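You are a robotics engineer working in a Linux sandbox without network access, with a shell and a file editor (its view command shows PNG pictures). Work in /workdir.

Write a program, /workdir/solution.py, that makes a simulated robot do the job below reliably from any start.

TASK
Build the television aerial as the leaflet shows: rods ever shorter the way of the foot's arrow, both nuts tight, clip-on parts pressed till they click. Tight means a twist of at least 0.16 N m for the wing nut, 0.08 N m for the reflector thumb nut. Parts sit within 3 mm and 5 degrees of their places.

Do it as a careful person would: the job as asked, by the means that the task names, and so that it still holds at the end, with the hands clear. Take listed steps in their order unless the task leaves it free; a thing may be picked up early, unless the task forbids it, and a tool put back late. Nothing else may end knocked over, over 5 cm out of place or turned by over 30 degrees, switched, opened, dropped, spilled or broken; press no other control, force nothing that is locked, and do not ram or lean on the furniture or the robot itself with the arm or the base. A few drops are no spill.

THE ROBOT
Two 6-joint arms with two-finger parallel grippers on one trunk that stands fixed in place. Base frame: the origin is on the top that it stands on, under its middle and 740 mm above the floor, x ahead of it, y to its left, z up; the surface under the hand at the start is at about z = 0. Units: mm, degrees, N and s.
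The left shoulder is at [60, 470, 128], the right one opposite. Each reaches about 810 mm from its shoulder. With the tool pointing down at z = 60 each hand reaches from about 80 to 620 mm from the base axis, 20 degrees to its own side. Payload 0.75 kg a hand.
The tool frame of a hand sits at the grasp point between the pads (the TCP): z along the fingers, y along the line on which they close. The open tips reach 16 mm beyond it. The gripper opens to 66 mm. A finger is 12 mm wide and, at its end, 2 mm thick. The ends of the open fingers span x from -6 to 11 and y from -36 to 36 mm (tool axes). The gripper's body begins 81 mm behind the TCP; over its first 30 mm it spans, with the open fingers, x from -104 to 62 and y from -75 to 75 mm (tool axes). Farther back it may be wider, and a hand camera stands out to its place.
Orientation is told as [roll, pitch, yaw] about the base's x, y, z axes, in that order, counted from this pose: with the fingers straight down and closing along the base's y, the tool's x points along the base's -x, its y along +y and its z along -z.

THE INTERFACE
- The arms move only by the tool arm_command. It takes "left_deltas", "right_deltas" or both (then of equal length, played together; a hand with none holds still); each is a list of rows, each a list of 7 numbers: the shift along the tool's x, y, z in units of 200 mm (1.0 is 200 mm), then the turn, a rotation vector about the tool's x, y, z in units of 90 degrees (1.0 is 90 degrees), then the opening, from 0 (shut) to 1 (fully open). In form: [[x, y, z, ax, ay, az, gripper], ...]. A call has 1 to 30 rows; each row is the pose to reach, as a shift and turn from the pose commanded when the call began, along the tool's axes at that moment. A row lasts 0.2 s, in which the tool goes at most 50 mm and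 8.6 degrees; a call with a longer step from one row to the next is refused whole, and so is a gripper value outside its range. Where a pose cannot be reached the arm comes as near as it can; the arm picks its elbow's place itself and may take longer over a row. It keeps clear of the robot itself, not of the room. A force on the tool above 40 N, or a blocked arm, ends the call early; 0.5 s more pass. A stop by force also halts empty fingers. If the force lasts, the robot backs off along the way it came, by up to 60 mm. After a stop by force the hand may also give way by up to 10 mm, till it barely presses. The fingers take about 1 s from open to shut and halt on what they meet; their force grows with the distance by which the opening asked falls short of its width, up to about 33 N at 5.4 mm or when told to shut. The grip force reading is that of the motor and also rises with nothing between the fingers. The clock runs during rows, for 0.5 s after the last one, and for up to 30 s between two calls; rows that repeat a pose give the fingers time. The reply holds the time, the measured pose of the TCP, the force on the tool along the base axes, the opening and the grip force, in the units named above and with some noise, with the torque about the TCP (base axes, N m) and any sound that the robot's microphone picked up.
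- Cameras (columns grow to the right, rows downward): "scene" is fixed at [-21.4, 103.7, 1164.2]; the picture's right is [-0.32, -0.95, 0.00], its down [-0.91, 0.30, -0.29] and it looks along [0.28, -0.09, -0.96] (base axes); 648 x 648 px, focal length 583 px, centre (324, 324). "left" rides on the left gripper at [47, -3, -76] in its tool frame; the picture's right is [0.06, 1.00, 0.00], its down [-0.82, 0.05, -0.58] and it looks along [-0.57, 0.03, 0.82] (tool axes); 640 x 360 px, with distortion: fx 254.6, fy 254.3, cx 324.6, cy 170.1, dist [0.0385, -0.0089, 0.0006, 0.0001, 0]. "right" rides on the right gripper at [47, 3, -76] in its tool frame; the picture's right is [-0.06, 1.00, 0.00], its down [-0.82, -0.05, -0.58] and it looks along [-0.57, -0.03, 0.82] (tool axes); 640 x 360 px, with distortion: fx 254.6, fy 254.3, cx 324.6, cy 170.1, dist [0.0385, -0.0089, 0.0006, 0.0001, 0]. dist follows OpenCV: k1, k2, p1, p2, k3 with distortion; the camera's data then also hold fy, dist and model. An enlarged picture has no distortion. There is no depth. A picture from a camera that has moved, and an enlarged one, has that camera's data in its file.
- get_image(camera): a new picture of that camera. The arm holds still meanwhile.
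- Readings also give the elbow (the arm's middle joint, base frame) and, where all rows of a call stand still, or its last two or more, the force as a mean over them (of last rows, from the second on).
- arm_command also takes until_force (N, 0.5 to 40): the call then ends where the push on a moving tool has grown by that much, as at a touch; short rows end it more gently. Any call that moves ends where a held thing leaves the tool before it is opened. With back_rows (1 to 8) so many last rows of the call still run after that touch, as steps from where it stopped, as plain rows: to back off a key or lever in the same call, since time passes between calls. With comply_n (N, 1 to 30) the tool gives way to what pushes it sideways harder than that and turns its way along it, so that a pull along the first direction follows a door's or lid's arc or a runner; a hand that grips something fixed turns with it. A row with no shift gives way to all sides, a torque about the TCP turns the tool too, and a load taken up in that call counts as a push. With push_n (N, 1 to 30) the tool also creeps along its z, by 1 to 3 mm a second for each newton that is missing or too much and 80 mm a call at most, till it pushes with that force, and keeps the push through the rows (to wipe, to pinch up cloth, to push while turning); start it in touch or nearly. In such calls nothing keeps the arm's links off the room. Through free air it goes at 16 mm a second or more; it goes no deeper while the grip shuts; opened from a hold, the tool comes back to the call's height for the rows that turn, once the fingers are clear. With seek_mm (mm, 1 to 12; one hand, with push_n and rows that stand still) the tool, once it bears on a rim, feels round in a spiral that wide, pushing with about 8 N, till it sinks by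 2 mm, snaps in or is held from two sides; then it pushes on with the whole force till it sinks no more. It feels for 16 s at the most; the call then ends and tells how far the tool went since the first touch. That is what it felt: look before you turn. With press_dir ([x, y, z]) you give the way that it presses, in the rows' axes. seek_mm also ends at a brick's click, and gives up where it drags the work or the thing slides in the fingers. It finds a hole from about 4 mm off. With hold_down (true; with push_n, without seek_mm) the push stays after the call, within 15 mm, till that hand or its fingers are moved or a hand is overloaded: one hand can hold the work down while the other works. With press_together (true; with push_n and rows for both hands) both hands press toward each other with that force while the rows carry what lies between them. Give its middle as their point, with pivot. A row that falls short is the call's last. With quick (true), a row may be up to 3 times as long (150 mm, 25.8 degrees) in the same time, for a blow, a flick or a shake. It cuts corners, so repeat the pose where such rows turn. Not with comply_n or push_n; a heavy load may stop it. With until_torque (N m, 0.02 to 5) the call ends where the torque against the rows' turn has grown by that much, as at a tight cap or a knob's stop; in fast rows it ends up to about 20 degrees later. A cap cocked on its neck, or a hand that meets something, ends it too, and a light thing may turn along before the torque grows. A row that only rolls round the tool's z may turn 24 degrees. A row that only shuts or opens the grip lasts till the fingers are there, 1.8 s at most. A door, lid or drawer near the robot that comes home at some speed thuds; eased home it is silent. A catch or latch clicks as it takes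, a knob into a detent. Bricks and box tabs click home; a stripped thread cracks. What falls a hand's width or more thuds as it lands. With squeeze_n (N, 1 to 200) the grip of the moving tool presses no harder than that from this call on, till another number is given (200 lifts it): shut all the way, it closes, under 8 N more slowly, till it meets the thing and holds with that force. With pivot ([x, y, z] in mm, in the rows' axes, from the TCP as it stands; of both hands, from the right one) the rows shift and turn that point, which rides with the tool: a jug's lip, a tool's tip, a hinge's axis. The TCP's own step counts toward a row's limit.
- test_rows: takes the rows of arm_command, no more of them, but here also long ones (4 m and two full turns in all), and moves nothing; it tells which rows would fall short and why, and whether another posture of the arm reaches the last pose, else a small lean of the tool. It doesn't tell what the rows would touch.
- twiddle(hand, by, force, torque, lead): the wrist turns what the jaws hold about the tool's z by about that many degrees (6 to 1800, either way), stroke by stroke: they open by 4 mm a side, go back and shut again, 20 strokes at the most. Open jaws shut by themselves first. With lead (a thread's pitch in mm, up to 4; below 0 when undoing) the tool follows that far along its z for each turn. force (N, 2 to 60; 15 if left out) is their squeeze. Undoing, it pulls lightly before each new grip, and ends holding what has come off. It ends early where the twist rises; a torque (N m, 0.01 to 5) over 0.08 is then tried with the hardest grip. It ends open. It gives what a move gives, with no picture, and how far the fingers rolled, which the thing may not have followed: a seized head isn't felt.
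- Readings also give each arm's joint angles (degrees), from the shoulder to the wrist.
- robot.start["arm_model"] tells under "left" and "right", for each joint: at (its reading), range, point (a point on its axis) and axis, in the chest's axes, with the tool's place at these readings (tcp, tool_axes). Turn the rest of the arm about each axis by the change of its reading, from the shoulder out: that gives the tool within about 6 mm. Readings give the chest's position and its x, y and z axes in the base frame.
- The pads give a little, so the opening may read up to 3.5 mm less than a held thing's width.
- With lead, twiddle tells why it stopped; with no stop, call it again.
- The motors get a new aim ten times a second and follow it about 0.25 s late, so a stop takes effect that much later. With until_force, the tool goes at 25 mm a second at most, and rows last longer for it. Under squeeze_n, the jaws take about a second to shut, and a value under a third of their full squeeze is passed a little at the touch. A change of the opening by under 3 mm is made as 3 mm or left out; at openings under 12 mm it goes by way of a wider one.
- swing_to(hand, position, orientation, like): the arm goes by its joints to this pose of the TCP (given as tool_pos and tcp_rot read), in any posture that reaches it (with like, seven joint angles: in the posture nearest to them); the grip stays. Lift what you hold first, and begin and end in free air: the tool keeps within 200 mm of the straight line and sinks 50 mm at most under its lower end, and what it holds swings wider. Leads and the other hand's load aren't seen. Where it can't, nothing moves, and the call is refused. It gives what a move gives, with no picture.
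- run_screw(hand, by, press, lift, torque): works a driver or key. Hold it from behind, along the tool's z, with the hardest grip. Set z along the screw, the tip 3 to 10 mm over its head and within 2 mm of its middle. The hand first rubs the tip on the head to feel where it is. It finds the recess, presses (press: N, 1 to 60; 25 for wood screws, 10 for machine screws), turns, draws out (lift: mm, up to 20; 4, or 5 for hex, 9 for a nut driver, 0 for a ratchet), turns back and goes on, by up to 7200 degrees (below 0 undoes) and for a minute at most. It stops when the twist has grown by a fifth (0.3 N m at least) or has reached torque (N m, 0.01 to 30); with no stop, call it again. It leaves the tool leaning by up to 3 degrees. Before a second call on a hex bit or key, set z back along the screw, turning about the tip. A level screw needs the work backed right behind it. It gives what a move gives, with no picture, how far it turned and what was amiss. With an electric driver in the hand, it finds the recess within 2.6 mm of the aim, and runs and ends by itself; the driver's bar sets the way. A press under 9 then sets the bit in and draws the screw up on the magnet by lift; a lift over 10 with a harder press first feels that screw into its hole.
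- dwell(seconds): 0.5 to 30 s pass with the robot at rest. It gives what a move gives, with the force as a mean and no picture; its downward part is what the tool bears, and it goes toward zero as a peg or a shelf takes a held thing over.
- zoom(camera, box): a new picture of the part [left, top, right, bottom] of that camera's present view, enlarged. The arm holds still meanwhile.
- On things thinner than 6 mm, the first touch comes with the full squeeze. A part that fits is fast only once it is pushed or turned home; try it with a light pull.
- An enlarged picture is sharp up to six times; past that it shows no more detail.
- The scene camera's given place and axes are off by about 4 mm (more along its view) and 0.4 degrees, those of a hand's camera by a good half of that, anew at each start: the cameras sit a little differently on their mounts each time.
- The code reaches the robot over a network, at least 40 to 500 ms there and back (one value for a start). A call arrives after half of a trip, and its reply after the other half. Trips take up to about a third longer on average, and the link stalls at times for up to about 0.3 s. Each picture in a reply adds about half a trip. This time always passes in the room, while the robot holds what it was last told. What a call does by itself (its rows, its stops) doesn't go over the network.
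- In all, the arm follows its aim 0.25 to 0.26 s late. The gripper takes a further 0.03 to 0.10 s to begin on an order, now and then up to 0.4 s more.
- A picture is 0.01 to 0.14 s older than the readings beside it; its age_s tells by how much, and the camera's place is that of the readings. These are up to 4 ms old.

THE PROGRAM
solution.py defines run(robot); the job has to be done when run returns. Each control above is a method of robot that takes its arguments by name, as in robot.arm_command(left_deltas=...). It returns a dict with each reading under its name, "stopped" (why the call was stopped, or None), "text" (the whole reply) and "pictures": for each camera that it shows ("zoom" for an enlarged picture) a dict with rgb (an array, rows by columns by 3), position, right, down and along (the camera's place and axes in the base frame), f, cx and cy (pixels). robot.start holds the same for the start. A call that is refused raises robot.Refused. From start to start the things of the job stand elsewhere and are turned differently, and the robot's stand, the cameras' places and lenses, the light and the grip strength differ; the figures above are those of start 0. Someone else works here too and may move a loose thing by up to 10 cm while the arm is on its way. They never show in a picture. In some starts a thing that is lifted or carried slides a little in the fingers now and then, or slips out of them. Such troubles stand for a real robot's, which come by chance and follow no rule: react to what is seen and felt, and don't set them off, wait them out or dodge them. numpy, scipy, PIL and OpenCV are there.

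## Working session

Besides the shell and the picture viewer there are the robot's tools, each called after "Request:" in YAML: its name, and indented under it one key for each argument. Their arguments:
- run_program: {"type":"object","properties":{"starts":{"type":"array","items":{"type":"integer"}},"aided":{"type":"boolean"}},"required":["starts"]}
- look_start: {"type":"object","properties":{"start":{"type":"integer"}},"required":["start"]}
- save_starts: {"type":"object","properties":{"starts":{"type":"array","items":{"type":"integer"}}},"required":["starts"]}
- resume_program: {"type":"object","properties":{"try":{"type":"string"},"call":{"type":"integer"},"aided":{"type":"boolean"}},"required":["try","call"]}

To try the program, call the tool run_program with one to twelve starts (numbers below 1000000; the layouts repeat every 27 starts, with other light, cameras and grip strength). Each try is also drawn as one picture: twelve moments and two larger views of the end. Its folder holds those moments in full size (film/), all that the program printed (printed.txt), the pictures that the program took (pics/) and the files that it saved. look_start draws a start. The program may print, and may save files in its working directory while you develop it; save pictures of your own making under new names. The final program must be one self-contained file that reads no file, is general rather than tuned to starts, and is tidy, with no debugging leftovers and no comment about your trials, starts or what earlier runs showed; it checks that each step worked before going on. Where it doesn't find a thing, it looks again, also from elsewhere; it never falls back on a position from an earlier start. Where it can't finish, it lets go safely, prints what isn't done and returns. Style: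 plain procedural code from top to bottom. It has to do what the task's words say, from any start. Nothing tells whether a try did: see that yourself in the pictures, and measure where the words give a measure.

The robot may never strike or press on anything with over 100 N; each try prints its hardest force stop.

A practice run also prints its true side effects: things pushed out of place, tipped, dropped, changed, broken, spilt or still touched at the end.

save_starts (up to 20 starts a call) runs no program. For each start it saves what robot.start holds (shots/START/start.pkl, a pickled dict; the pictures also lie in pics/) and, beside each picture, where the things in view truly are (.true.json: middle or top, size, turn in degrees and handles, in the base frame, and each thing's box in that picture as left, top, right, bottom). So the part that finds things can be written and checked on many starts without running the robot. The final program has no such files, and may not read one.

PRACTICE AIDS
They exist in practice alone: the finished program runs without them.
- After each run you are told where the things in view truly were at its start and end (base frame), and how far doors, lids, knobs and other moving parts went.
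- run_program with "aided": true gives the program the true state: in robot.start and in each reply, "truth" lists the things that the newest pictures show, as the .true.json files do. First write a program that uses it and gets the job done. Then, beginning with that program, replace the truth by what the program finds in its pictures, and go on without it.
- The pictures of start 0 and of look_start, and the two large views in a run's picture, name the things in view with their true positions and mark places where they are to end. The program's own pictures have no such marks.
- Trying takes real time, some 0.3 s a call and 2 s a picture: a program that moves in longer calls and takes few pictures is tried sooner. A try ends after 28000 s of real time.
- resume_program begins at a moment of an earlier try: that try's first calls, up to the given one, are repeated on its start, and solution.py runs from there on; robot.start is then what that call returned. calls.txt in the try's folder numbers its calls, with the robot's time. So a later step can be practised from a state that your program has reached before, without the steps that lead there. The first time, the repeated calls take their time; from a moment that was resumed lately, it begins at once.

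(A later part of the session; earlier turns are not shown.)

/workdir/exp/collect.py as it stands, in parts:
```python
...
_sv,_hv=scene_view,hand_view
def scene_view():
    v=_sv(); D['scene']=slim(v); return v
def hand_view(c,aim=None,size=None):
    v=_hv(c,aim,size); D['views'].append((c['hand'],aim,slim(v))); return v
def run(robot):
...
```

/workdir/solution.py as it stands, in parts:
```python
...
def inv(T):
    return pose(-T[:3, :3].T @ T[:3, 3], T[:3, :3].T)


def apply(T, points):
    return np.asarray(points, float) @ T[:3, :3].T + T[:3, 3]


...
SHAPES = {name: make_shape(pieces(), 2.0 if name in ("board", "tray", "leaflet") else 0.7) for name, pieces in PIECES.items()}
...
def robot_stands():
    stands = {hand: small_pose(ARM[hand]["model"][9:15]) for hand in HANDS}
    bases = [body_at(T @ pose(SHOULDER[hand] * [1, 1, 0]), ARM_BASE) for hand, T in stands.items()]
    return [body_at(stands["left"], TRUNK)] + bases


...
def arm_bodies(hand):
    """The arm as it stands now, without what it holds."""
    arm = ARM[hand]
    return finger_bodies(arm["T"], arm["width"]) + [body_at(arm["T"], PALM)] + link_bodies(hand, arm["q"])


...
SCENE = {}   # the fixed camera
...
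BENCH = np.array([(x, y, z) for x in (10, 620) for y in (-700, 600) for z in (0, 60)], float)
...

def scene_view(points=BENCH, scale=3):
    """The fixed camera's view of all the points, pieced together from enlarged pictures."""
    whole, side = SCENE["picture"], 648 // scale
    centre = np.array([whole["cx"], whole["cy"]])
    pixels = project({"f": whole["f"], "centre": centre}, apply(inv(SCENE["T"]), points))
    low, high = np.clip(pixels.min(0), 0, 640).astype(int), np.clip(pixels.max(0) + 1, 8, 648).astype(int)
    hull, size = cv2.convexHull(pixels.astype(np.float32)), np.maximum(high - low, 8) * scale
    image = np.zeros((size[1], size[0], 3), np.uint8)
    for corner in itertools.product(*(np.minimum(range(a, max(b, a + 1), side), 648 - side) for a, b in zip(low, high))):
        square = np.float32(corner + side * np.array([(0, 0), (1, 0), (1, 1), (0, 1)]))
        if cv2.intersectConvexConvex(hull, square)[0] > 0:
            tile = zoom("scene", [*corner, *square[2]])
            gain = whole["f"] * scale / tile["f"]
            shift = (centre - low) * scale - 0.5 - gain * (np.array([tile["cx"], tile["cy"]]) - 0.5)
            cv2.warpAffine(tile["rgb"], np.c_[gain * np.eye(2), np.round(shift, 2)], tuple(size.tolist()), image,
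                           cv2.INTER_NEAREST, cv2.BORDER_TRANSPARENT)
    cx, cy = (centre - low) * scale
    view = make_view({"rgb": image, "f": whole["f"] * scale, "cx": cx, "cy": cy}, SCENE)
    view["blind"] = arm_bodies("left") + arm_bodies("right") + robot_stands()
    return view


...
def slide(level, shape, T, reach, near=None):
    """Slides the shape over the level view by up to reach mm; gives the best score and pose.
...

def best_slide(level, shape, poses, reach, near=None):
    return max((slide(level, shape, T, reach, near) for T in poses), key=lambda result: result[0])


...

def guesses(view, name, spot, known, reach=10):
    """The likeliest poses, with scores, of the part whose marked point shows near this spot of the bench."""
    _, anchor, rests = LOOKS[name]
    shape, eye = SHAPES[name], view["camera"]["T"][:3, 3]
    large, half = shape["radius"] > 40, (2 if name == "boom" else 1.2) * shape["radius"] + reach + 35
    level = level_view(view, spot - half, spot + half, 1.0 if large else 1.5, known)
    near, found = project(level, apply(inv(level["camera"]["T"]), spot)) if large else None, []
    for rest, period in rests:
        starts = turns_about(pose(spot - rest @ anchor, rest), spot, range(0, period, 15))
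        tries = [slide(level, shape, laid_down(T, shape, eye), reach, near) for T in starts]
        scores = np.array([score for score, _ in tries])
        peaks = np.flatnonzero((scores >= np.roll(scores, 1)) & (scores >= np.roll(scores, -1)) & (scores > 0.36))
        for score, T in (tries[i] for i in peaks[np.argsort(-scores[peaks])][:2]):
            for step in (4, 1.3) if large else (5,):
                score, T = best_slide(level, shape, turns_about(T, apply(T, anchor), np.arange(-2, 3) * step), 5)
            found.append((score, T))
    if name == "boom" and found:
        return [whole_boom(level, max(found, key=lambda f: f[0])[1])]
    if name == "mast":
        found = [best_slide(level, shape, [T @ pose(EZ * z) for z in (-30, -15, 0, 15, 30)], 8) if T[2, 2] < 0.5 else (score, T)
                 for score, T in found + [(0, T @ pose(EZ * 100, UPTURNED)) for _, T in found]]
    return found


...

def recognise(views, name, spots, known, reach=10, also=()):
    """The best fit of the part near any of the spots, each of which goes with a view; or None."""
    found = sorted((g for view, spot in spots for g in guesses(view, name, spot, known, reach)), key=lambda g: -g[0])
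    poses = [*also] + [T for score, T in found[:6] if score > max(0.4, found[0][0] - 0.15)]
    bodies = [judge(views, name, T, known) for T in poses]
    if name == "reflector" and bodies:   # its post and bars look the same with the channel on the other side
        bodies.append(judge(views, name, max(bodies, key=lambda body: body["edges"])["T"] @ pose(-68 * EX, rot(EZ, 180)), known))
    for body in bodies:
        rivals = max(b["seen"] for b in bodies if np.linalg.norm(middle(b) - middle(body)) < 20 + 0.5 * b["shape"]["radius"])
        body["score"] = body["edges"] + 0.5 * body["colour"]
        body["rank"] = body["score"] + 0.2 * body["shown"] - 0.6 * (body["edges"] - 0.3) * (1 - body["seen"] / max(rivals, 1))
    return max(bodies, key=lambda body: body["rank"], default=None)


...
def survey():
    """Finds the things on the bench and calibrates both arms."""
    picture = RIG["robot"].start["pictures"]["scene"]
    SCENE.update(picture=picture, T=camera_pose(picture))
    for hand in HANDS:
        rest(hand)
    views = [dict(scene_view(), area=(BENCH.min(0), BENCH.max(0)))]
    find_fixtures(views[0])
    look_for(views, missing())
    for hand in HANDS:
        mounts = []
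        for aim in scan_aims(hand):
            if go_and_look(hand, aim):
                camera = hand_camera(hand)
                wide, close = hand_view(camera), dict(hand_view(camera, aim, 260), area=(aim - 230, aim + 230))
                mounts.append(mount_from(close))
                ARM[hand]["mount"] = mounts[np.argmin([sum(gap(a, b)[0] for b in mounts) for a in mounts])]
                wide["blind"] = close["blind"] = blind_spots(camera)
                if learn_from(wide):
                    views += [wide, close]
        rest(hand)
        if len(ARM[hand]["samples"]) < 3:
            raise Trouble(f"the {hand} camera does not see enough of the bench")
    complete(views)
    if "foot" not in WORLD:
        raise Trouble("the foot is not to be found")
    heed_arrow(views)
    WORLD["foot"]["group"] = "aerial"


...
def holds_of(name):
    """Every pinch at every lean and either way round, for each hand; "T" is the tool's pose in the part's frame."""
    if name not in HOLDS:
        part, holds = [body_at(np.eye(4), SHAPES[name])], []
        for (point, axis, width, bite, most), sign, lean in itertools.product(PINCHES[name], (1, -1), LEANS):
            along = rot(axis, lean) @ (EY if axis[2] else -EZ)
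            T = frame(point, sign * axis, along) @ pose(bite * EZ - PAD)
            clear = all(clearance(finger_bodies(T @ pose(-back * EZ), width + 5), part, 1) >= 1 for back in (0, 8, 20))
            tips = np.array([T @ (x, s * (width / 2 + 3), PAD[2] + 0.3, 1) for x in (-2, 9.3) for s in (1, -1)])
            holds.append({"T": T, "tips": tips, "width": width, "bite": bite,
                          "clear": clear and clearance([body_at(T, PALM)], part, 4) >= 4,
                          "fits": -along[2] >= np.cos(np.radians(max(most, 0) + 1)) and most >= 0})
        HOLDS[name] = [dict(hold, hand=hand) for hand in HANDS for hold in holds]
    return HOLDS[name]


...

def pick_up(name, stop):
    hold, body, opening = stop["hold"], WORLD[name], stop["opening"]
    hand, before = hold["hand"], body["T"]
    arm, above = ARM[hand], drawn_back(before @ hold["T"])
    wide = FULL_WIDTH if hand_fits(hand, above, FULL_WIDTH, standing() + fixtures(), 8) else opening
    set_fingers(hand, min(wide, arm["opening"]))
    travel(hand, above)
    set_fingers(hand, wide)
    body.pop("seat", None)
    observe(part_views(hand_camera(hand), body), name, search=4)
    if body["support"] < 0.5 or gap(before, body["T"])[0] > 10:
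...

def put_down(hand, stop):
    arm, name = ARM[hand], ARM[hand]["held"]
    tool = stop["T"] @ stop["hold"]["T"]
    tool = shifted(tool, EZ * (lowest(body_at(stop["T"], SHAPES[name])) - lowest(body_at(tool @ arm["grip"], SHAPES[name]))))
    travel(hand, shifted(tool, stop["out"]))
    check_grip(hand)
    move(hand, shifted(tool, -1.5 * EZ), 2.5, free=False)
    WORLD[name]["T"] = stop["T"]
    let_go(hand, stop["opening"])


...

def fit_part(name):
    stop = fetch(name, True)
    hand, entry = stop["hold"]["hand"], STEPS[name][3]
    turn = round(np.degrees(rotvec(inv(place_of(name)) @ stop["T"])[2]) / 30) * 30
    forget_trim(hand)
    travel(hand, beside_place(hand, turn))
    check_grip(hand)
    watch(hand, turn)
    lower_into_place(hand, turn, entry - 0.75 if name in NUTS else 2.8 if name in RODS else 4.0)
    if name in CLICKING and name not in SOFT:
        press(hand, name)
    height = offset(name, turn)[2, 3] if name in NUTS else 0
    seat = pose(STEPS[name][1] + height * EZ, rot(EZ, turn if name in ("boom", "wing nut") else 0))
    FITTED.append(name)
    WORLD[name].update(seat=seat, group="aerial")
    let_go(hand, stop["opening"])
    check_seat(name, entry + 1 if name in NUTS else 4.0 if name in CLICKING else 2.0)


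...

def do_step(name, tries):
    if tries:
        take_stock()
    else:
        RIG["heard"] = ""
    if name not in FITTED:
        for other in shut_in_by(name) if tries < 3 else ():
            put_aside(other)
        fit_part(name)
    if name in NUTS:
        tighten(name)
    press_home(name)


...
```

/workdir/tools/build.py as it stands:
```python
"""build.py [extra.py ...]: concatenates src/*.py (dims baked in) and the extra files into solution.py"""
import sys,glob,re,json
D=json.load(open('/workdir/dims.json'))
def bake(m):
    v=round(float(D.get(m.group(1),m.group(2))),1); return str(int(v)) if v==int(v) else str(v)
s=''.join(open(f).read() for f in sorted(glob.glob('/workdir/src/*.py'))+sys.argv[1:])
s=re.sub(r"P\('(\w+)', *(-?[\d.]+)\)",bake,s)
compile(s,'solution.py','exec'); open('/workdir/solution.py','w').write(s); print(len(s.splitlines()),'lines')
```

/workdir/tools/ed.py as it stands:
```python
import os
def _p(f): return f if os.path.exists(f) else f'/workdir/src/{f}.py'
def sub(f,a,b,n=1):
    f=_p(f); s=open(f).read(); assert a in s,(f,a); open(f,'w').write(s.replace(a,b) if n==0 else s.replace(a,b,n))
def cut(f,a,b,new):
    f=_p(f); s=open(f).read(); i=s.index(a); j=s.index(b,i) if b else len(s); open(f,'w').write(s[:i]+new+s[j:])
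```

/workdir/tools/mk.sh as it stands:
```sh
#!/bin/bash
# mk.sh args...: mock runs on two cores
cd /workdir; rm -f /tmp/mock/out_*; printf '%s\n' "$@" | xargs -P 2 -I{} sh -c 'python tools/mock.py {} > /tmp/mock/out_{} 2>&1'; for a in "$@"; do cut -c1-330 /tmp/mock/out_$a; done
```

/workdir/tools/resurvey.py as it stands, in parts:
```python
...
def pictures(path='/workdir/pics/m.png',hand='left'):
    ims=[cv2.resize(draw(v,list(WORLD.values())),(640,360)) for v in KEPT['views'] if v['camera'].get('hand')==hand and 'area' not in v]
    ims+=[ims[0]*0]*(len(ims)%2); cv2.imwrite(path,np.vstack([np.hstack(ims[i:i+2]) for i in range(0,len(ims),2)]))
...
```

```bash
cd /workdir && grep -n "bite'\|bite\"\|scene_view(" -r exp tools src | cut -c1-160; cat > /tmp/p.py <<'E'
import sys; sys.path.insert(0,'tools')
from ed import *
sub('60_look','''def scene_view(points=BENCH, scale=3):
    """The fixed camera's view of all the points, pieced together from enlarged pictures."""
    whole, side = SCENE["picture"], 648 // scale
''','''def scene_view():
    """The fixed camera's view of the bench, pieced together from enlarged pictures."""
    whole, scale, side = SCENE["picture"], 3, 216
''')
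sub('60_look','apply(inv(SCENE["T"]), points))','apply(inv(SCENE["T"]), BENCH))')
sub('60_look','''    view["blind"] = arm_bodies("left") + arm_bodies("right") + robot_stands()
    return view
''','''    return dict(view, area=(BENCH.min(0), BENCH.max(0)), blind=arm_bodies("left") + arm_bodies("right") + robot_stands())
''')
for f in ('75_survey','85_measure'): sub(f,'dict(scene_view(), area=(BENCH.min(0), BENCH.max(0)))','scene_view()',0)
sub('70_find','''def best_slide(level, shape, poses, reach, near=None):
    return max((slide(level, shape, T, reach, near) for T in poses)''','''def best_slide(level, shape, poses, reach):
    return max((slide(level, shape, T, reach) for T in poses)''')
sub('70_find','def guesses(view, name, spot, known, reach=10):','def guesses(view, name, spot, known):')
sub('70_find','''    shape, eye = SHAPES[name], view["camera"]["T"][:3, 3]
    large, half''','''    shape, eye, reach = SHAPES[name], view["camera"]["T"][:3, 3], 10
    large, half''')
sub('70_find','def recognise(views, name, spots, known, reach=10, also=()):','def recognise(views, name, spots, known, also=()):')
sub('70_find','guesses(view, name, spot, known, reach))','guesses(view, name, spot, known))')
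sub('80_plan','"width": width, "bite": bite,','"width": width,')
sub('88_handle','''def pick_up(name, stop):
''','''def pick_up(name, stop):
    """Goes over the part, measures it once more, grips and lifts it, and measures how it sits in the fingers."""
''')
sub('88_handle','''def put_down(hand, stop):
''','''def put_down(hand, stop):
    """Lowers the held part onto the bench at the stop and lets go."""
''')
sub('89_fasten','''def fit_part(name):
''','''def fit_part(name):
    """Fetches the part, puts it into its place and checks that it sits there."""
''')
sub('90_job','''def do_step(name, tries):
''','''def do_step(name, tries):
    """One step of the leaflet; after a try that has not worked, it begins with a look at the whole bench."""
''')
E
python /tmp/p.py && python tools/build.py && python /tmp/lint.py | head -4 && grep -n "^[A-Z_, ]* = " solution.py | grep -v "#" | cut -c1-110; python tools/resurvey.py 050_start146 050_start59; tools/mk.sh 0 5:3
```

```text
exp/collect.py:7:def scene_view():
tools/wing.py:25:        print(run,n,hand[0],'OK ' if ok else 'BAD','w',rp[m+1][1][hand+'_grip_width'],'nut x tilt %.0f axis tilt %.0f'%(np.degrees(np.arcsin(T[
src/60_look.py:14:def scene_view(points=BENCH, scale=3):
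src/80_plan.py:74:            holds.append({"T": T, "tips": tips, "width": width, "bite": bite,
src/75_survey.py:166:    views = [dict(scene_view(), area=(BENCH.min(0), BENCH.max(0)))]
src/85_measure.py:171:        look_for([dict(scene_view(), area=(BENCH.min(0), BENCH.max(0)))], in_doubt(names))
src/85_measure.py:198:    view, unlike = dict(scene_view(), area=(BENCH.min(0), BENCH.max(0))), {}
2744 lines
unused _
unused function run
no docstring: ['take_readings', 'connect']
keys never read: {'mixed', 'metal', 'balun', 'white', 'orange', 'reflector', 'brass', 'mast', 'black', 'blue', 'grey', 'dipole', 'dark', 'clamp', 'wood', 'green', 'yellow', 'red', 'lid', 'cap'}
18:EX, EY, EZ = np.eye(3)
35:    T = np.eye(4)
74:HANDS = ("left", "right")
75:OTHER = {"left": "right", "right": "left"}
76:SIDE = {"left": -1, "right": 1}
77:SHOULDER = {"left": np.array([60.0, 470.0, 127.8]), "right": np.array([60.0, -470.0, 127.8])}
78:UPPER_ARM, FOREARM, WRIST_TO_TCP = np.array([60.0, 0.0, 300.0]), 300.0, 199.8
79:JOINT_RANGE = np.array([[-120, 130], [-70, 68], [22, 165], [-110, 110], [8, 123], [-171, 171]], float)
80:FINGERS_DOWN = np.diag([-1.0, 1.0, -1.0])
86:    T = np.zeros(np.shape(degrees) + (4, 4))
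100:        T = T @ pose(offset) @ joint_turn(axis, sign * q[..., joint])
115:    W = joint_turn(1, -q2 - q3) @ joint_turn(2, -q1) @ T
237:RODS = {"red": (200, -55), "orange": (188, 44), "yellow": (176, 84),
239:STUD_AT, DIPOLE_AT = -170, -120
343:PIECES = {"board": board_pieces, "tray": tray_pieces, "leaflet": leaflet_pieces, "foot": foot_pieces, "mas
346:SHAPES = {name: make_shape(pieces(), 2.0 if name in ("board", "tray", "leaflet") else 0.7) for name, piece
351:STEPS = {"mast": ("foot", (0, 0, 14), 180, 26), "boom": ("mast", (0, 0, 111), 360, 25),
357:ROUND = ("thumb nut", "cap")
408:    M = inv(view["camera"]["T"]) @ body["T"]
519:        M = inv(view["camera"]["T"]) @ body["T"]
528:        G = scale[:, None] * np.column_stack([normals, -np.sum(normals * local[:, :2], 1) / local[:, 2]])
529:        B = G @ M[:3, :3]
536:        R = back[:3, :3]
605:FINGER_AS_SEEN = [(16, -1.4, 8.7, -0.4, 0.2), (-30, -14.9, 18.2, 2.7, 19.7), (-50, -29, 30, 5.5, 26), (-81
606:FINGER_HULL = [(16.3, -2, 9.3, -0.2, 1.2), (-50, -29.5, 30.5, 3, 27), (-81, -27, 27, 4, 28)]
607:FINGERS = {s: make_shape(finger_pieces(s, FINGER_HULL)) for s in (1, -1)}
608:FINGERS_SEEN = {s: make_shape(finger_pieces(s, FINGER_AS_SEEN)) for s in (1, -1)}
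609:FINGERTIPS = {s: make_shape(finger_pieces(s, FINGER_AS_SEEN[:2])) for s in (1, -1)}
610:PALM = make_shape([block(46, 152, (-108, -70), "black"), block((20, 57), 26, (-88, -66), "black"),
612:TURNING_PALM = make_shape([post(0, -135, -66, 215, "black", sides=12), post(0, -235, -135, 76, "black", si
613:UPPER_LINK = make_shape([tube((0, 0, 60), (0, 0, 300), 84, "black", sides=8),
615:LOWER_LINK = make_shape([tube((0, 0, 0), (0, 0, 215), 70, "black", sides=8)], 10.0)
616:ARM_BASE = make_shape([post(0, 0, 14, 220, "black", sides=8), post(0, 14, 80, 144, "black", sides=8),
618:TRUNK = make_shape([post(0, 0, 55, 115, "black", sides=8), tube((0, 0, 30), (-150, 0, 760), 70, "black", s
619:WALLS = make_shape([block((-900, -835), (-700, 500), (0, 900), "white"), block(1800, (440, 500), (0, 900),
704:RIG = {"heard": ""}
705:FULL_WIDTH = 66.0
707:REST = np.array([-8.0, -42.0, 122.0, 0.0, 95.0, 0.0])
709:MODEL_SPREAD = np.array([3.0] * 6 + [0.5] * 3 + [12, 12, 2, 0.2, 0.2, 0.4] + [2, 2, 2, 0.3, 0.3, 0.3])
814:            T = links(hand, q)[-1]
881:    T = links(hand, q)[-1]
949:    T = links(hand, q)[-1]
1048:BENCH = np.array([(x, y, z) for x in (10, 620) for y in (-700, 600) for z in (0, 60)], float)
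1114:        T = frame(aim + distance * back, rot(EZ, azimuth) @ EY, -back)
1155:MAT = np.array([-0.33, -0.14, 0.0], np.float32)
1156:COLOURS = {"metal": ((-0.15, 0.05), (-0.12, 0.05), (-0.25, 2)), "grey": ((-0.08, 0.02), (-0.04, 0.04), (-
1164:LABELS = {colour: i + 1 for i, colour in enumerate(COLOURS)}
1167:UPRIGHT, UPTURNED, ON_SIDE, ON_END = np.eye(3), rot(EX, 180), rot(EX, 90), rot(EY, 90)
1170:LOOKS = {"foot": ("black", (0, 0, 30), [(rot(EZ, yaw), 90) for yaw in (0, 90, 180, 270)]),
1314:        T = best_slide(level, SHAPES["boom"], [T @ pose(EX * x) for x in range(-200, 201, 20)], 11)[1]
1427:    T = inv(view["camera"]["T"]) @ body["T"]
1473:    T = best_slide(level, SHAPES["board"], [pose((340, 0, 0), rot(EZ, yaw)) for yaw in range(-100, -79, 2
1488:        T = best_slide(level, SHAPES[name], [board["T"] @ pose(place) for place in places], 30)[1]
1517:        T = WORLD["foot"]["T"]
1683:LEANS = np.arange(0, 360, 10)
1684:ALL_ROUND = [rot(EZ, angle) @ EX for angle in range(0, 180, 30)]
1687:PINCHES = {"mast": [((0, 0, 60), EX, 20, 6, 60), ((0, 0, 45), EX, 20, 6, 60), ((0, 0, 60), EY, 20, 6, -1)
1709:RESTS = {"mast": ([ON_SIDE, ON_SIDE.T], 0), "boom": ([UPRIGHT], 0), "clamp": ([UPRIGHT, ON_SIDE, ON_SIDE.
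1748:            T = frame(point, sign * axis, along) @ pose(bite * EZ - PAD)
1885:        R = rot(EZ, yaw) @ rest
1886:        T = pose(spot - R @ (shape["centre"] if name != "reflector" else [-15, 0, 0]), R)
2079:        T = frame(T[:3, 3], np.cross(T[:3, 2], x), T[:3, 2])
2363:        T = shifted(over, mm * rot(EZ, angle) @ EX)
2426:CLICKING = ("mast", "dipole", "lid", "cap", *RODS)
2429:TOUCHES = {"wing nut": (3.5, 46), "thumb nut": (6.5, 23), "mast": (101, 24), "boom": (4, 56), "dipole": (
050_start146 l n5 res  3.6 later 3.0 6.3/0.65 | r n5 res  0.8 later 1.3 2.0/0.45 | arrow 2.23/0.96 missing 
050_start59 l n5 res  2.2 later 2.0 3.3/0.84 | r n5 res  2.7 later 1.8 3.0/0.52 | arrow 2.36/1.00 missing 
--- 0
calls 741 cpu 83 picks 19 aside [] nowhere [] explored 2 hits {}
--- 5:3
calls 924 cpu 115 picks 26 aside ['green', 'white', 'white'] nowhere [] explored 1 hits {}
```

Request:
run_program:
  starts: [20,21,22,23,24,25,26,200,201,202]

```text
start 20: the program ran to its end; ended at 1857 s after 1039 calls; force stops 1, the hardest at 40 N; side effects: none; picture: runs/051_start20/film.png
truly, at the start (base frame, mm): aerial boom middle [205.0, 120.0, 20.0], turned -90.0 degrees; boom clamp middle [18.0, -163.0, 6.0], turned -43.0 degrees; reflector grid middle [360.0, 525.0, 58.0], turned -90.0 degrees; balun board middle [517.0, 424.0, 22.0], turned -13.0 degrees; aerial mast middle [217.0, 353.0, 19.0], turned -116.0 degrees; wing nut middle [463.0, -311.0, 15.0], turned 62.0 degrees; red aerial rod middle [385.0, -230.0, 21.0], turned -90.0 degrees; orange aerial rod middle [385.0, -125.0, 21.0], turned -90.0 degrees; yellow aerial rod middle [271.0, -310.0, 15.0], turned -89.0 degrees; green aerial rod middle [385.0, -195.0, 21.0], turned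 -90.0 degrees; blue aerial rod middle [385.0, -265.0, 21.0], turned -90.0 degrees; white aerial rod middle [385.0, -160.0, 21.0], turned -90.0 degrees; reflector thumb nut middle [179.0, -264.0, 15.0], turned 58.0 degrees; dipole loop middle [360.0, 450.0, 26.0], turned -90.0 degrees; grey dipole lid middle [340.0, 375.0, 13.0], turned -142.0 degrees; red dust cap middle [385.0, 579.0, 17.0], turned -89.0 degrees
truly, at the end (base frame, mm): aerial boom middle [360.0, 132.0, 130.0], turned -92.0 degrees; boom clamp middle [360.0, 132.0, 131.0], turned 88.0 degrees; reflector grid middle [367.0, 316.0, 171.0], turned -93.0 degrees; balun board middle [520.0, 424.0, 11.0], turned 170.0 degrees; aerial mast middle [360.0, 132.0, 83.0], turned 88.0 degrees; wing nut middle [360.0, 132.0, 145.0], turned -138.0 degrees; red aerial rod middle [385.0, -230.0, 21.0], turned -90.0 degrees; orange aerial rod middle [385.0, -125.0, 21.0], turned -90.0 degrees; yellow aerial rod middle [271.0, -310.0, 15.0], turned -89.0 degrees; green aerial rod middle [385.0, -195.0, 21.0], turned -90.0 degrees; blue aerial rod middle [385.0, -265.0, 21.0], turned -90.0 degrees; white aerial rod middle [385.0, -160.0, 21.0], turned -90.0 degrees; reflector thumb nut middle [367.0, 302.0, 143.0], turned 51.0 degrees; dipole loop middle [365.0, 252.0, 139.0], turned 88.0 degrees; grey dipole lid middle [340.0, 375.0, 13.0], turned -142.0 degrees; red dust cap middle [385.0, 579.0, 17.0], turned -89.0 degrees
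balun: the left arm was stopped: stopped in row 13 (left hand): the force on the tool passed its limit at 40 N (the readings are from after the stop); the commanded pose is now the measured one
balun: there is no way to take the balun
balun: there is no way to take the balun
balun: there is no way to take the balun
balun: there is no way to take the balun
balun: there is no way to take the balun
balun: there is no way to take the balun
balun: there is no way to take the balun
balun: there is no way to take the balun
balun: there is no way to take the balun
balun: there is no way to take the balun
balun: there is no way to take the balun
Not done: balun, lid, cap, red, orange, yellow, green, blue, white

start 21: the program ran to its end; ended at 447 s after 579 calls; force stops 0; side effects: none; picture: runs/051_start21/film.png
truly, at the start (base frame, mm): aerial boom middle [205.0, 120.0, 20.0], turned -90.0 degrees; boom clamp middle [160.0, -81.0, 11.0], turned -22.0 degrees; reflector grid middle [422.0, 509.0, 58.0], turned -90.0 degrees; balun board middle [407.0, 367.0, 24.0], turned 18.0 degrees; aerial mast middle [194.0, 381.0, 19.0], turned -13.0 degrees; wing nut middle [162.0, -216.0, 7.0], turned -2.0 degrees; red aerial rod middle [385.0, -230.0, 21.0], turned -90.0 degrees; orange aerial rod middle [351.0, -106.0, 15.0], turned -65.0 degrees; yellow aerial rod middle [385.0, -300.0, 21.0], turned -90.0 degrees; green aerial rod middle [385.0, -195.0, 21.0], turned -90.0 degrees; blue aerial rod middle [385.0, -265.0, 21.0], turned -90.0 degrees; white aerial rod middle [385.0, -160.0, 21.0], turned -90.0 degrees; reflector thumb nut middle [231.0, -302.0, 15.0], turned -33.0 degrees; dipole loop middle [360.0, 450.0, 26.0], turned -90.0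 degrees; grey dipole lid middle [294.0, 359.0, 13.0], turned -175.0 degrees; red dust cap middle [418.0, 600.0, 7.0], turned 176.0 degrees
truly, at the end (base frame, mm): aerial boom middle [205.0, 120.0, 20.0], turned -90.0 degrees; boom clamp middle [160.0, -81.0, 11.0], turned -22.0 degrees; reflector grid middle [422.0, 509.0, 58.0], turned -90.0 degrees; balun board middle [407.0, 367.0, 24.0], turned 18.0 degrees; aerial mast middle [194.0, 381.0, 19.0], turned -13.0 degrees; wing nut middle [162.0, -216.0, 7.0], turned -2.0 degrees; red aerial rod middle [385.0, -230.0, 21.0], turned -90.0 degrees; orange aerial rod middle [351.0, -106.0, 15.0], turned -65.0 degrees; yellow aerial rod middle [385.0, -300.0, 21.0], turned -90.0 degrees; green aerial rod middle [385.0, -195.0, 21.0], turned -90.0 degrees; blue aerial rod middle [385.0, -265.0, 21.0], turned -90.0 degrees; white aerial rod middle [385.0, -160.0, 21.0], turned -90.0 degrees; reflector thumb nut middle [231.0, -302.0, 15.0], turned -33.0 degrees; dipole loop middle [360.0, 450.0, 26.0], turned -90.0 degrees; grey dipole lid middle [294.0, 359.0, 13.0], turned -175.0 degrees; red dust cap middle [418.0, 600.0, 7.0], turned 176.0 degrees
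mast: there is no way to take the mast
mast: there is no way to take the mast
mast: there is no way to take the mast
mast: there is no way to take the mast
mast: there is no way to take the mast
mast: there is no way to take the mast
mast: there is no way to take the mast
mast: there is no way to take the mast
mast: there is no way to take the mast
mast: there is no way to take the mast
mast: there is no way to take the mast
mast: there is no way to take the mast
Not done: mast, boom, clamp, wing nut, reflector, thumb nut, dipole, balun, lid, cap, red, orange, yellow, green, blue, white

start 22: the program ran to its end; ended at 2707 s after 1472 calls; force stops 0; side effects: none; picture: runs/051_start22/film.png
truly, at the start (base frame, mm): aerial boom middle [186.0, -98.0, 20.0], turned -112.0 degrees; boom clamp middle [203.0, -535.0, 9.0], turned 118.0 degrees; reflector grid middle [360.0, 325.0, 58.0], turned -90.0 degrees; balun board middle [377.0, 183.0, 24.0], turned -76.0 degrees; aerial mast middle [146.0, 261.0, 15.0], turned 161.0 degrees; wing nut middle [201.0, -423.0, 15.0], turned 82.0 degrees; red aerial rod middle [385.0, -430.0, 21.0], turned -90.0 degrees; orange aerial rod middle [350.0, -318.0, 15.0], turned -38.0 degrees; yellow aerial rod middle [323.0, -510.0, 15.0], turned 64.0 degrees; green aerial rod middle [385.0, -395.0, 21.0], turned -90.0 degrees; blue aerial rod middle [385.0, -465.0, 21.0], turned -90.0 degrees; white aerial rod middle [385.0, -360.0, 21.0], turned -90.0 degrees; reflector thumb nut middle [162.0, -376.0, 8.0], turned -93.0 degrees; dipole loop middle [360.0, 250.0, 26.0], turned -90.0 degrees; grey dipole lid middle [315.0, 185.0, 13.0], turned -90.0 degrees; red dust cap middle [508.0, 199.0,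 17.0], turned 169.0 degrees
truly, at the end (base frame, mm): aerial boom middle [365.0, -69.0, 130.0], turned -90.0 degrees; boom clamp middle [365.0, -69.0, 131.0], turned -90.0 degrees; reflector grid middle [365.0, 115.0, 171.0], turned -90.0 degrees; balun board middle [365.0, 51.0, 156.0], turned -90.0 degrees; aerial mast middle [365.0, -70.0, 83.0], turned 90.0 degrees; wing nut middle [365.0, -70.0, 145.0], turned -42.0 degrees; red aerial rod middle [365.0, -14.0, 134.0], turned -90.0 degrees; orange aerial rod middle [365.0, -113.0, 134.0], turned -90.0 degrees; yellow aerial rod middle [365.0, -153.0, 134.0], turned 90.0 degrees; green aerial rod middle [365.0, -193.0, 134.0], turned 90.0 degrees; blue aerial rod middle [365.0, -232.0, 134.0], turned 90.0 degrees; white aerial rod middle [365.0, -270.0, 134.0], turned 90.0 degrees; reflector thumb nut middle [365.0, 101.0, 143.0], turned -14.0 degrees; dipole loop middle [365.0, 51.0, 139.0], turned 90.0 degrees; grey dipole lid middle [365.0, 51.0, 155.0], turned -90.0 degrees; red dust cap middle [365.0, 51.0, 169.0], turned 68.0 degrees
clamp: the fingers do not get to the clamp
The aerial is built.

start 23: the program ran to its end; ended at 2392 s after 1316 calls; force stops 0; side effects: none; picture: runs/051_start23/film.png
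truly, at the start (base frame, mm): aerial boom middle [205.0, 20.0, 20.0], turned -90.0 degrees; boom clamp middle [103.0, -206.0, 6.0], turned 53.0 degrees; reflector grid middle [360.0, 425.0, 58.0], turned -90.0 degrees; balun board middle [459.0, 286.0, 24.0], turned -81.0 degrees; aerial mast middle [124.0, 296.0, 11.0], turned -16.0 degrees; wing nut middle [181.0, -321.0, 15.0], turned 167.0 degrees; red aerial rod middle [385.0, -330.0, 21.0], turned -90.0 degrees; orange aerial rod middle [385.0, -225.0, 21.0], turned -90.0 degrees; yellow aerial rod middle [385.0, -400.0, 21.0], turned -90.0 degrees; green aerial rod middle [385.0, -295.0, 21.0], turned -90.0 degrees; blue aerial rod middle [385.0, -365.0, 21.0], turned -90.0 degrees; white aerial rod middle [385.0, -260.0, 21.0], turned -90.0 degrees; reflector thumb nut middle [182.0, -271.0, 15.0], turned 98.0 degrees; dipole loop middle [360.0, 350.0, 26.0], turned -90.0 degrees; grey dipole lid middle [365.0, 275.0, 13.0], turned -117.0 degrees; red dust cap middle [504.0, 327.0, 17.0], turned 82.0 degrees
truly, at the end (base frame, mm): aerial boom middle [366.0, 30.0, 130.0], turned -90.0 degrees; boom clamp middle [366.0, 29.0, 131.0], turned 89.0 degrees; reflector grid middle [365.0, 215.0, 171.0], turned -90.0 degrees; balun board middle [365.0, 150.0, 156.0], turned 90.0 degrees; aerial mast middle [365.0, 30.0, 83.0], turned 91.0 degrees; wing nut middle [365.0, 30.0, 145.0], turned 175.0 degrees; red aerial rod middle [365.0, 85.0, 134.0], turned -90.0 degrees; orange aerial rod middle [366.0, -14.0, 134.0], turned 90.0 degrees; yellow aerial rod middle [366.0, -54.0, 134.0], turned 90.0 degrees; green aerial rod middle [366.0, -94.0, 134.0], turned 90.0 degrees; blue aerial rod middle [366.0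, -133.0, 134.0], turned 90.0 degrees; white aerial rod middle [366.0, -171.0, 134.0], turned 90.0 degrees; reflector thumb nut middle [365.0, 200.0, 143.0], turned 19.0 degrees; dipole loop middle [365.0, 150.0, 139.0], turned 90.0 degrees; grey dipole lid middle [365.0, 150.0, 155.0], turned -90.0 degrees; red dust cap middle [365.0, 150.0, 169.0], turned 148.0 degrees
wing nut: the wing nut is not tight
The aerial is built.

start 24: the program ran to its end; ended at 2635 s after 1505 calls; force stops 0; side effects: none; picture: runs/051_start24/film.png
truly, at the start (base frame, mm): aerial boom middle [205.0, 20.0, 20.0], turned -90.0 degrees; boom clamp middle [47.0, -199.0, 6.0], turned -177.0 degrees; reflector grid middle [360.0, 425.0, 58.0], turned -90.0 degrees; balun board middle [362.0, 267.0, 24.0], turned 68.0 degrees; aerial mast middle [149.0, 290.0, 16.0], turned 137.0 degrees; wing nut middle [273.0, -275.0, 15.0], turned 118.0 degrees; red aerial rod middle [385.0, -330.0, 21.0], turned -90.0 degrees; orange aerial rod middle [342.0, -194.0, 15.0], turned -90.0 degrees; yellow aerial rod middle [334.0, -400.0, 15.0], turned -7.0 degrees; green aerial rod middle [385.0, -295.0, 21.0], turned -90.0 degrees; blue aerial rod middle [385.0, -365.0, 21.0], turned -90.0 degrees; white aerial rod middle [467.0, -249.0, 15.0], turned 92.0 degrees; reflector thumb nut middle [184.0, -394.0, 15.0], turned 45.0 degrees; dipole loop middle [360.0, 350.0, 26.0], turned -90.0 degrees; grey dipole lid middle [287.0, 253.0, 13.0], turned -103.0 degrees; red dust cap middle [427.0, 302.0, 17.0], turned 168.0 degrees
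truly, at the end (base frame, mm): aerial boom middle [365.0, 30.0, 130.0], turned -90.0 degrees; boom clamp middle [365.0, 30.0, 131.0], turned 90.0 degrees; reflector grid middle [366.0, 215.0, 171.0], turned -90.0 degrees; balun board middle [366.0, 150.0, 156.0], turned 91.0 degrees; aerial mast middle [365.0, 30.0, 83.0], turned 90.0 degrees; wing nut middle [365.0, 30.0, 145.0], turned 151.0 degrees; red aerial rod middle [365.0, 85.0, 134.0], turned -90.0 degrees; orange aerial rod middle [365.0, -14.0, 134.0], turned 90.0 degrees; yellow aerial rod middle [365.0, -54.0, 134.0], turned 90.0 degrees; green aerial rod middle [364.0, -94.0, 134.0], turned 90.0 degrees; blue aerial rod middle [364.0, -133.0, 134.0], turned 90.0 degrees; white aerial rod middle [364.0, -171.0, 134.0], turned 90.0 degrees; reflector thumb nut middle [366.0, 200.0, 143.0], turned 99.0 degrees; dipole loop middle [366.0, 150.0, 139.0], turned 90.0 degrees; grey dipole lid middle [366.0, 150.0, 155.0], turned 90.0 degrees; red dust cap middle [366.0, 150.0, 169.0], turned 173.0 degrees
mast: the fingers do not get to the mast
The aerial is built.

start 25: the program ran to its end; ended at 4055 s after 2143 calls; force stops 0; side effects: none; picture: runs/051_start25/film.png
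truly, at the start (base frame, mm): aerial boom middle [205.0, 20.0, 20.0], turned -90.0 degrees; boom clamp middle [76.0, -273.0, 6.0], turned 15.0 degrees; reflector grid middle [319.0, 424.0, 58.0], turned 93.0 degrees; balun board middle [400.0, 285.0, 24.0], turned -90.0 degrees; aerial mast middle [225.0, 285.0, 69.0], turned -90.0 degrees; wing nut middle [246.0, -342.0, 15.0], turned 161.0 degrees; red aerial rod middle [450.0, -324.0, 15.0], turned -33.0 degrees; orange aerial rod middle [456.0, -219.0, 15.0], turned 78.0 degrees; yellow aerial rod middle [385.0, -400.0, 21.0], turned -90.0 degrees; green aerial rod middle [385.0, -295.0, 21.0], turned -90.0 degrees; blue aerial rod middle [385.0, -365.0, 21.0], turned -90.0 degrees; white aerial rod middle [261.0, -244.0, 15.0], turned -8.0 degrees; reflector thumb nut middle [160.0, -298.0, 7.0], turned -124.0 degrees; dipole loop middle [360.0, 350.0, 26.0], turned -90.0 degrees; grey dipole lid middle [342.0, 277.0, 13.0], turned -11.0 degrees; red dust cap middle [434.0, 494.0, 7.0], turned 0.0 degrees
truly, at the end (base frame, mm): aerial boom middle [205.0, 20.0, 20.0], turned -90.0 degrees; boom clamp middle [76.0, -273.0, 6.0], turned 15.0 degrees; reflector grid middle [319.0, 424.0, 58.0], turned 93.0 degrees; balun board middle [400.0, 285.0, 24.0], turned -90.0 degrees; aerial mast middle [225.0, 285.0, 69.0], turned -90.0 degrees; wing nut middle [246.0, -342.0, 15.0], turned 161.0 degrees; red aerial rod middle [450.0, -324.0, 15.0], turned -33.0 degrees; orange aerial rod middle [456.0, -219.0, 15.0], turned 78.0 degrees; yellow aerial rod middle [385.0, -400.0, 21.0], turned -90.0 degrees; green aerial rod middle [385.0, -295.0, 21.0], turned -90.0 degrees; blue aerial rod middle [385.0,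 -365.0, 21.0], turned -90.0 degrees; white aerial rod middle [261.0, -244.0, 15.0], turned -8.0 degrees; reflector thumb nut middle [160.0, -298.0, 7.0], turned -124.0 degrees; dipole loop middle [360.0, 350.0, 26.0], turned -90.0 degrees; grey dipole lid middle [342.0, 277.0, 13.0], turned -11.0 degrees; red dust cap middle [434.0, 494.0, 7.0], turned 0.0 degrees
mast: the mast does not lie as it did
mast: the mast does not lie as it did
mast: the mast is not to be found
mast: the mast is not in the fingers
mast: there is no way to take the mast
mast: the mast is not to be found
mast: the mast is not to be found
mast: there is no way to take the mast
mast: the mast does not lie as it did
mast: the mast does not lie as it did
mast: the mast does not lie as it did
mast: there is no way to take the mast
Not done: mast, boom, clamp, wing nut, reflector, thumb nut, dipole, balun, lid, cap, red, orange, yellow, green, blue, white

start 26: the program ran to its end; ended at 2234 s after 1310 calls; force stops 0; side effects: none; picture: runs/051_start26/film.png
truly, at the start (base frame, mm): aerial boom middle [182.0, -52.0, 20.0], turned 98.0 degrees; boom clamp middle [285.0, -439.0, 9.0], turned -62.0 degrees; reflector grid middle [359.0, 468.0, 58.0], turned 91.0 degrees; balun board middle [400.0, 285.0, 24.0], turned -90.0 degrees; aerial mast middle [188.0, 264.0, 19.0], turned -155.0 degrees; wing nut middle [193.0, -410.0, 15.0], turned 64.0 degrees; red aerial rod middle [385.0, -330.0, 21.0], turned -90.0 degrees; orange aerial rod middle [385.0, -225.0, 21.0], turned -90.0 degrees; yellow aerial rod middle [385.0, -400.0, 21.0], turned -90.0 degrees; green aerial rod middle [385.0, -295.0, 21.0], turned -90.0 degrees; blue aerial rod middle [385.0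, -365.0, 21.0], turned -90.0 degrees; white aerial rod middle [385.0, -260.0, 21.0], turned -90.0 degrees; reflector thumb nut middle [161.0, -299.0, 7.0], turned 86.0 degrees; dipole loop middle [317.0, 372.0, 26.0], turned 100.0 degrees; grey dipole lid middle [323.0, 264.0, 13.0], turned 84.0 degrees; red dust cap middle [501.0, 299.0, 17.0], turned 61.0 degrees
truly, at the end (base frame, mm): aerial boom middle [365.0, 31.0, 130.0], turned -90.0 degrees; boom clamp middle [365.0, 31.0, 131.0], turned 90.0 degrees; reflector grid middle [365.0, 215.0, 171.0], turned -90.0 degrees; balun board middle [365.0, 150.0, 156.0], turned 90.0 degrees; aerial mast middle [365.0, 30.0, 83.0], turned 90.0 degrees; wing nut middle [365.0, 30.0, 145.0], turned -135.0 degrees; red aerial rod middle [365.0, 86.0, 134.0], turned -90.0 degrees; orange aerial rod middle [365.0, -13.0, 134.0], turned 90.0 degrees; yellow aerial rod middle [365.0, -53.0, 134.0], turned 90.0 degrees; green aerial rod middle [365.0, -93.0, 134.0], turned 90.0 degrees; blue aerial rod middle [365.0, -132.0, 134.0], turned 90.0 degrees; white aerial rod middle [365.0, -170.0, 134.0], turned 90.0 degrees; reflector thumb nut middle [365.0, 201.0, 143.0], turned -28.0 degrees; dipole loop middle [365.0, 151.0, 139.0], turned -90.0 degrees; grey dipole lid middle [365.0, 151.0, 155.0], turned -90.0 degrees; red dust cap middle [365.0, 151.0, 169.0], turned -30.0 degrees
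thumb nut: the thumb nut does not lie as it did
The aerial is built.

start 200: the program ran to its end; ended at 2567 s after 1385 calls; force stops 0; side effects: none; picture: runs/051_start200/film.png
truly, at the start (base frame, mm): aerial boom middle [132.0, -210.0, 17.0], turned -80.0 degrees; boom clamp middle [122.0, -644.0, 6.0], turned -22.0 degrees; reflector grid middle [360.0, 225.0, 58.0], turned -90.0 degrees; balun board middle [474.0, 65.0, 24.0], turned 38.0 degrees; aerial mast middle [182.0, 143.0, 19.0], turned 141.0 degrees; wing nut middle [213.0, -593.0, 15.0], turned 101.0 degrees; red aerial rod middle [385.0, -530.0, 21.0], turned -90.0 degrees; orange aerial rod middle [385.0, -425.0, 21.0], turned -90.0 degrees; yellow aerial rod middle [385.0, -600.0, 21.0], turned -90.0 degrees; green aerial rod middle [385.0, -495.0, 21.0], turned -90.0 degrees; blue aerial rod middle [385.0, -565.0, 21.0], turned -90.0 degrees; white aerial rod middle [249.0, -459.0, 15.0], turned 81.0 degrees; reflector thumb nut middle [285.0, -561.0, 15.0], turned 141.0 degrees; dipole loop middle [360.0, 150.0, 26.0], turned -90.0 degrees; grey dipole lid middle [274.0, 59.0, 13.0], turned -50.0 degrees; red dust cap middle [452.0, 296.0, 7.0], turned 179.0 degrees
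truly, at the end (base frame, mm): aerial boom middle [364.0, -170.0, 130.0], turned -89.0 degrees; boom clamp middle [365.0, -170.0, 131.0], turned 91.0 degrees; reflector grid middle [361.0, 15.0, 171.0], turned -89.0 degrees; balun board middle [362.0, -50.0, 156.0], turned -89.0 degrees; aerial mast middle [365.0, -170.0, 83.0], turned 91.0 degrees; wing nut middle [365.0, -170.0, 145.0], turned -95.0 degrees; red aerial rod middle [363.0, -115.0, 134.0], turned -89.0 degrees; orange aerial rod middle [365.0, -214.0, 134.0], turned -88.0 degrees; yellow aerial rod middle [366.0, -254.0, 134.0], turned 91.0 degrees; green aerial rod middle [367.0, -294.0, 134.0], turned 91.0 degrees; blue aerial rod middle [367.0, -333.0, 134.0], turned 91.0 degrees; white aerial rod middle [368.0, -371.0, 134.0], turned -89.0 degrees; reflector thumb nut middle [361.0, 0.0, 143.0], turned -14.0 degrees; dipole loop middle [362.0, -50.0, 139.0], turned 91.0 degrees; grey dipole lid middle [362.0, -50.0, 155.0], turned -89.0 degrees; red dust cap middle [362.0, -50.0, 169.0], turned -157.0 degrees
mast: the mast does not lie as it did
The aerial is built.

start 201: the program ran to its end; ended at 2818 s after 1304 calls; force stops 0; side effects: none; picture: runs/051_start201/film.png
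truly, at the start (base frame, mm): aerial boom middle [205.0, 20.0, 20.0], turned -90.0 degrees; boom clamp middle [246.0, -429.0, 11.0], turned 58.0 degrees; reflector grid middle [360.0, 425.0, 58.0], turned -90.0 degrees; balun board middle [412.0, 265.0, 24.0], turned -68.0 degrees; aerial mast middle [121.0, 264.0, 14.0], turned -73.0 degrees; wing nut middle [259.0, -257.0, 15.0], turned -115.0 degrees; red aerial rod middle [385.0, -330.0, 21.0], turned -90.0 degrees; orange aerial rod middle [385.0, -225.0, 21.0], turned -90.0 degrees; yellow aerial rod middle [385.0, -400.0, 21.0], turned -90.0 degrees; green aerial rod middle [385.0, -295.0, 21.0], turned -90.0 degrees; blue aerial rod middle [385.0, -365.0, 21.0], turned -90.0 degrees; white aerial rod middle [385.0, -260.0, 21.0], turned -90.0 degrees; reflector thumb nut middle [181.0, -333.0, 15.0], turned 126.0 degrees; dipole loop middle [360.0, 350.0, 26.0], turned -90.0 degrees; grey dipole lid middle [334.0, 259.0, 13.0], turned -176.0 degrees; red dust cap middle [526.0, 329.0, 7.0], turned 86.0 degrees
truly, at the end (base frame, mm): aerial boom middle [365.0, 30.0, 130.0], turned -89.0 degrees; boom clamp middle [365.0, 30.0, 131.0], turned -89.0 degrees; reflector grid middle [362.0, 215.0, 171.0], turned -89.0 degrees; balun board middle [363.0, 150.0, 156.0], turned 91.0 degrees; aerial mast middle [365.0, 30.0, 83.0], turned 91.0 degrees; wing nut middle [365.0, 30.0, 145.0], turned 103.0 degrees; red aerial rod middle [364.0, 85.0, 134.0], turned 91.0 degrees; orange aerial rod middle [365.0, -14.0, 134.0], turned 90.0 degrees; yellow aerial rod middle [366.0, -54.0, 134.0], turned 91.0 degrees; green aerial rod middle [366.0, -94.0, 134.0], turned 91.0 degrees; blue aerial rod middle [367.0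, -133.0, 134.0], turned 91.0 degrees; white aerial rod middle [367.0, -171.0, 134.0], turned 91.0 degrees; reflector thumb nut middle [362.0, 200.0, 143.0], turned -94.0 degrees; dipole loop middle [363.0, 150.0, 139.0], turned -89.0 degrees; grey dipole lid middle [363.0, 150.0, 155.0], turned 91.0 degrees; red dust cap middle [363.0, 150.0, 169.0], turned 75.0 degrees
The aerial is built.

start 202: the program ran to its end; ended at 2611 s after 1437 calls; force stops 0; side effects: none; picture: runs/051_start202/film.png
truly, at the start (base frame, mm): aerial boom middle [218.0, 17.0, 20.0], turned -96.0 degrees; boom clamp middle [163.0, -235.0, 9.0], turned 81.0 degrees; reflector grid middle [360.0, 425.0, 58.0], turned -90.0 degrees; balun board middle [445.0, 491.0, 21.0], turned 178.0 degrees; aerial mast middle [139.0, 282.0, 15.0], turned 27.0 degrees; wing nut middle [193.0, -387.0, 15.0], turned 25.0 degrees; red aerial rod middle [191.0, -283.0, 15.0], turned 83.0 degrees; orange aerial rod middle [385.0, -225.0, 21.0], turned -90.0 degrees; yellow aerial rod middle [385.0, -400.0, 21.0], turned -90.0 degrees; green aerial rod middle [385.0, -295.0, 21.0], turned -90.0 degrees; blue aerial rod middle [472.0, -340.0, 15.0], turned -96.0 degrees; white aerial rod middle [385.0, -260.0, 21.0], turned -90.0 degrees; reflector thumb nut middle [264.0, -337.0, 15.0], turned -90.0 degrees; dipole loop middle [360.0, 350.0, 26.0], turned -90.0 degrees; grey dipole lid middle [380.0, 267.0, 13.0], turned 160.0 degrees; red dust cap middle [491.0, 270.0, 17.0], turned 70.0 degrees
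truly, at the end (base frame, mm): aerial boom middle [365.0, 30.0, 130.0], turned -91.0 degrees; boom clamp middle [365.0, 31.0, 131.0], turned -90.0 degrees; reflector grid middle [367.0, 215.0, 171.0], turned -90.0 degrees; balun board middle [366.0, 150.0, 156.0], turned 89.0 degrees; aerial mast middle [365.0, 30.0, 83.0], turned 90.0 degrees; wing nut middle [365.0, 30.0, 145.0], turned 86.0 degrees; red aerial rod middle [366.0, 85.0, 134.0], turned 89.0 degrees; orange aerial rod middle [365.0, -14.0, 134.0], turned 89.0 degrees; yellow aerial rod middle [364.0, -54.0, 134.0], turned 89.0 degrees; green aerial rod middle [364.0, -94.0, 134.0], turned 89.0 degrees; blue aerial rod middle [363.0, -133.0, 134.0], turned 89.0 degrees; white aerial rod middle [363.0, -171.0, 134.0], turned 89.0 degrees; reflector thumb nut middle [367.0, 200.0, 143.0], turned 167.0 degrees; dipole loop middle [366.0, 150.0, 139.0], turned -91.0 degrees; grey dipole lid middle [366.0, 150.0, 155.0], turned -91.0 degrees; red dust cap middle [366.0, 150.0, 169.0], turned -174.0 degrees
clamp: the clamp is not in the fingers
The aerial is built.
```

```bash
cd /workdir && cp -r src /tmp/src_1830 && cp solution.py /tmp/clean_051.py && ls runs/051_start25 | head; ls runs/051_start25/pics | wc -l; ls runs/051_start21/pics | wc -l
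```

```text
calls.txt
film
film.png
pics
printed.txt
solution.py
1556
334
```

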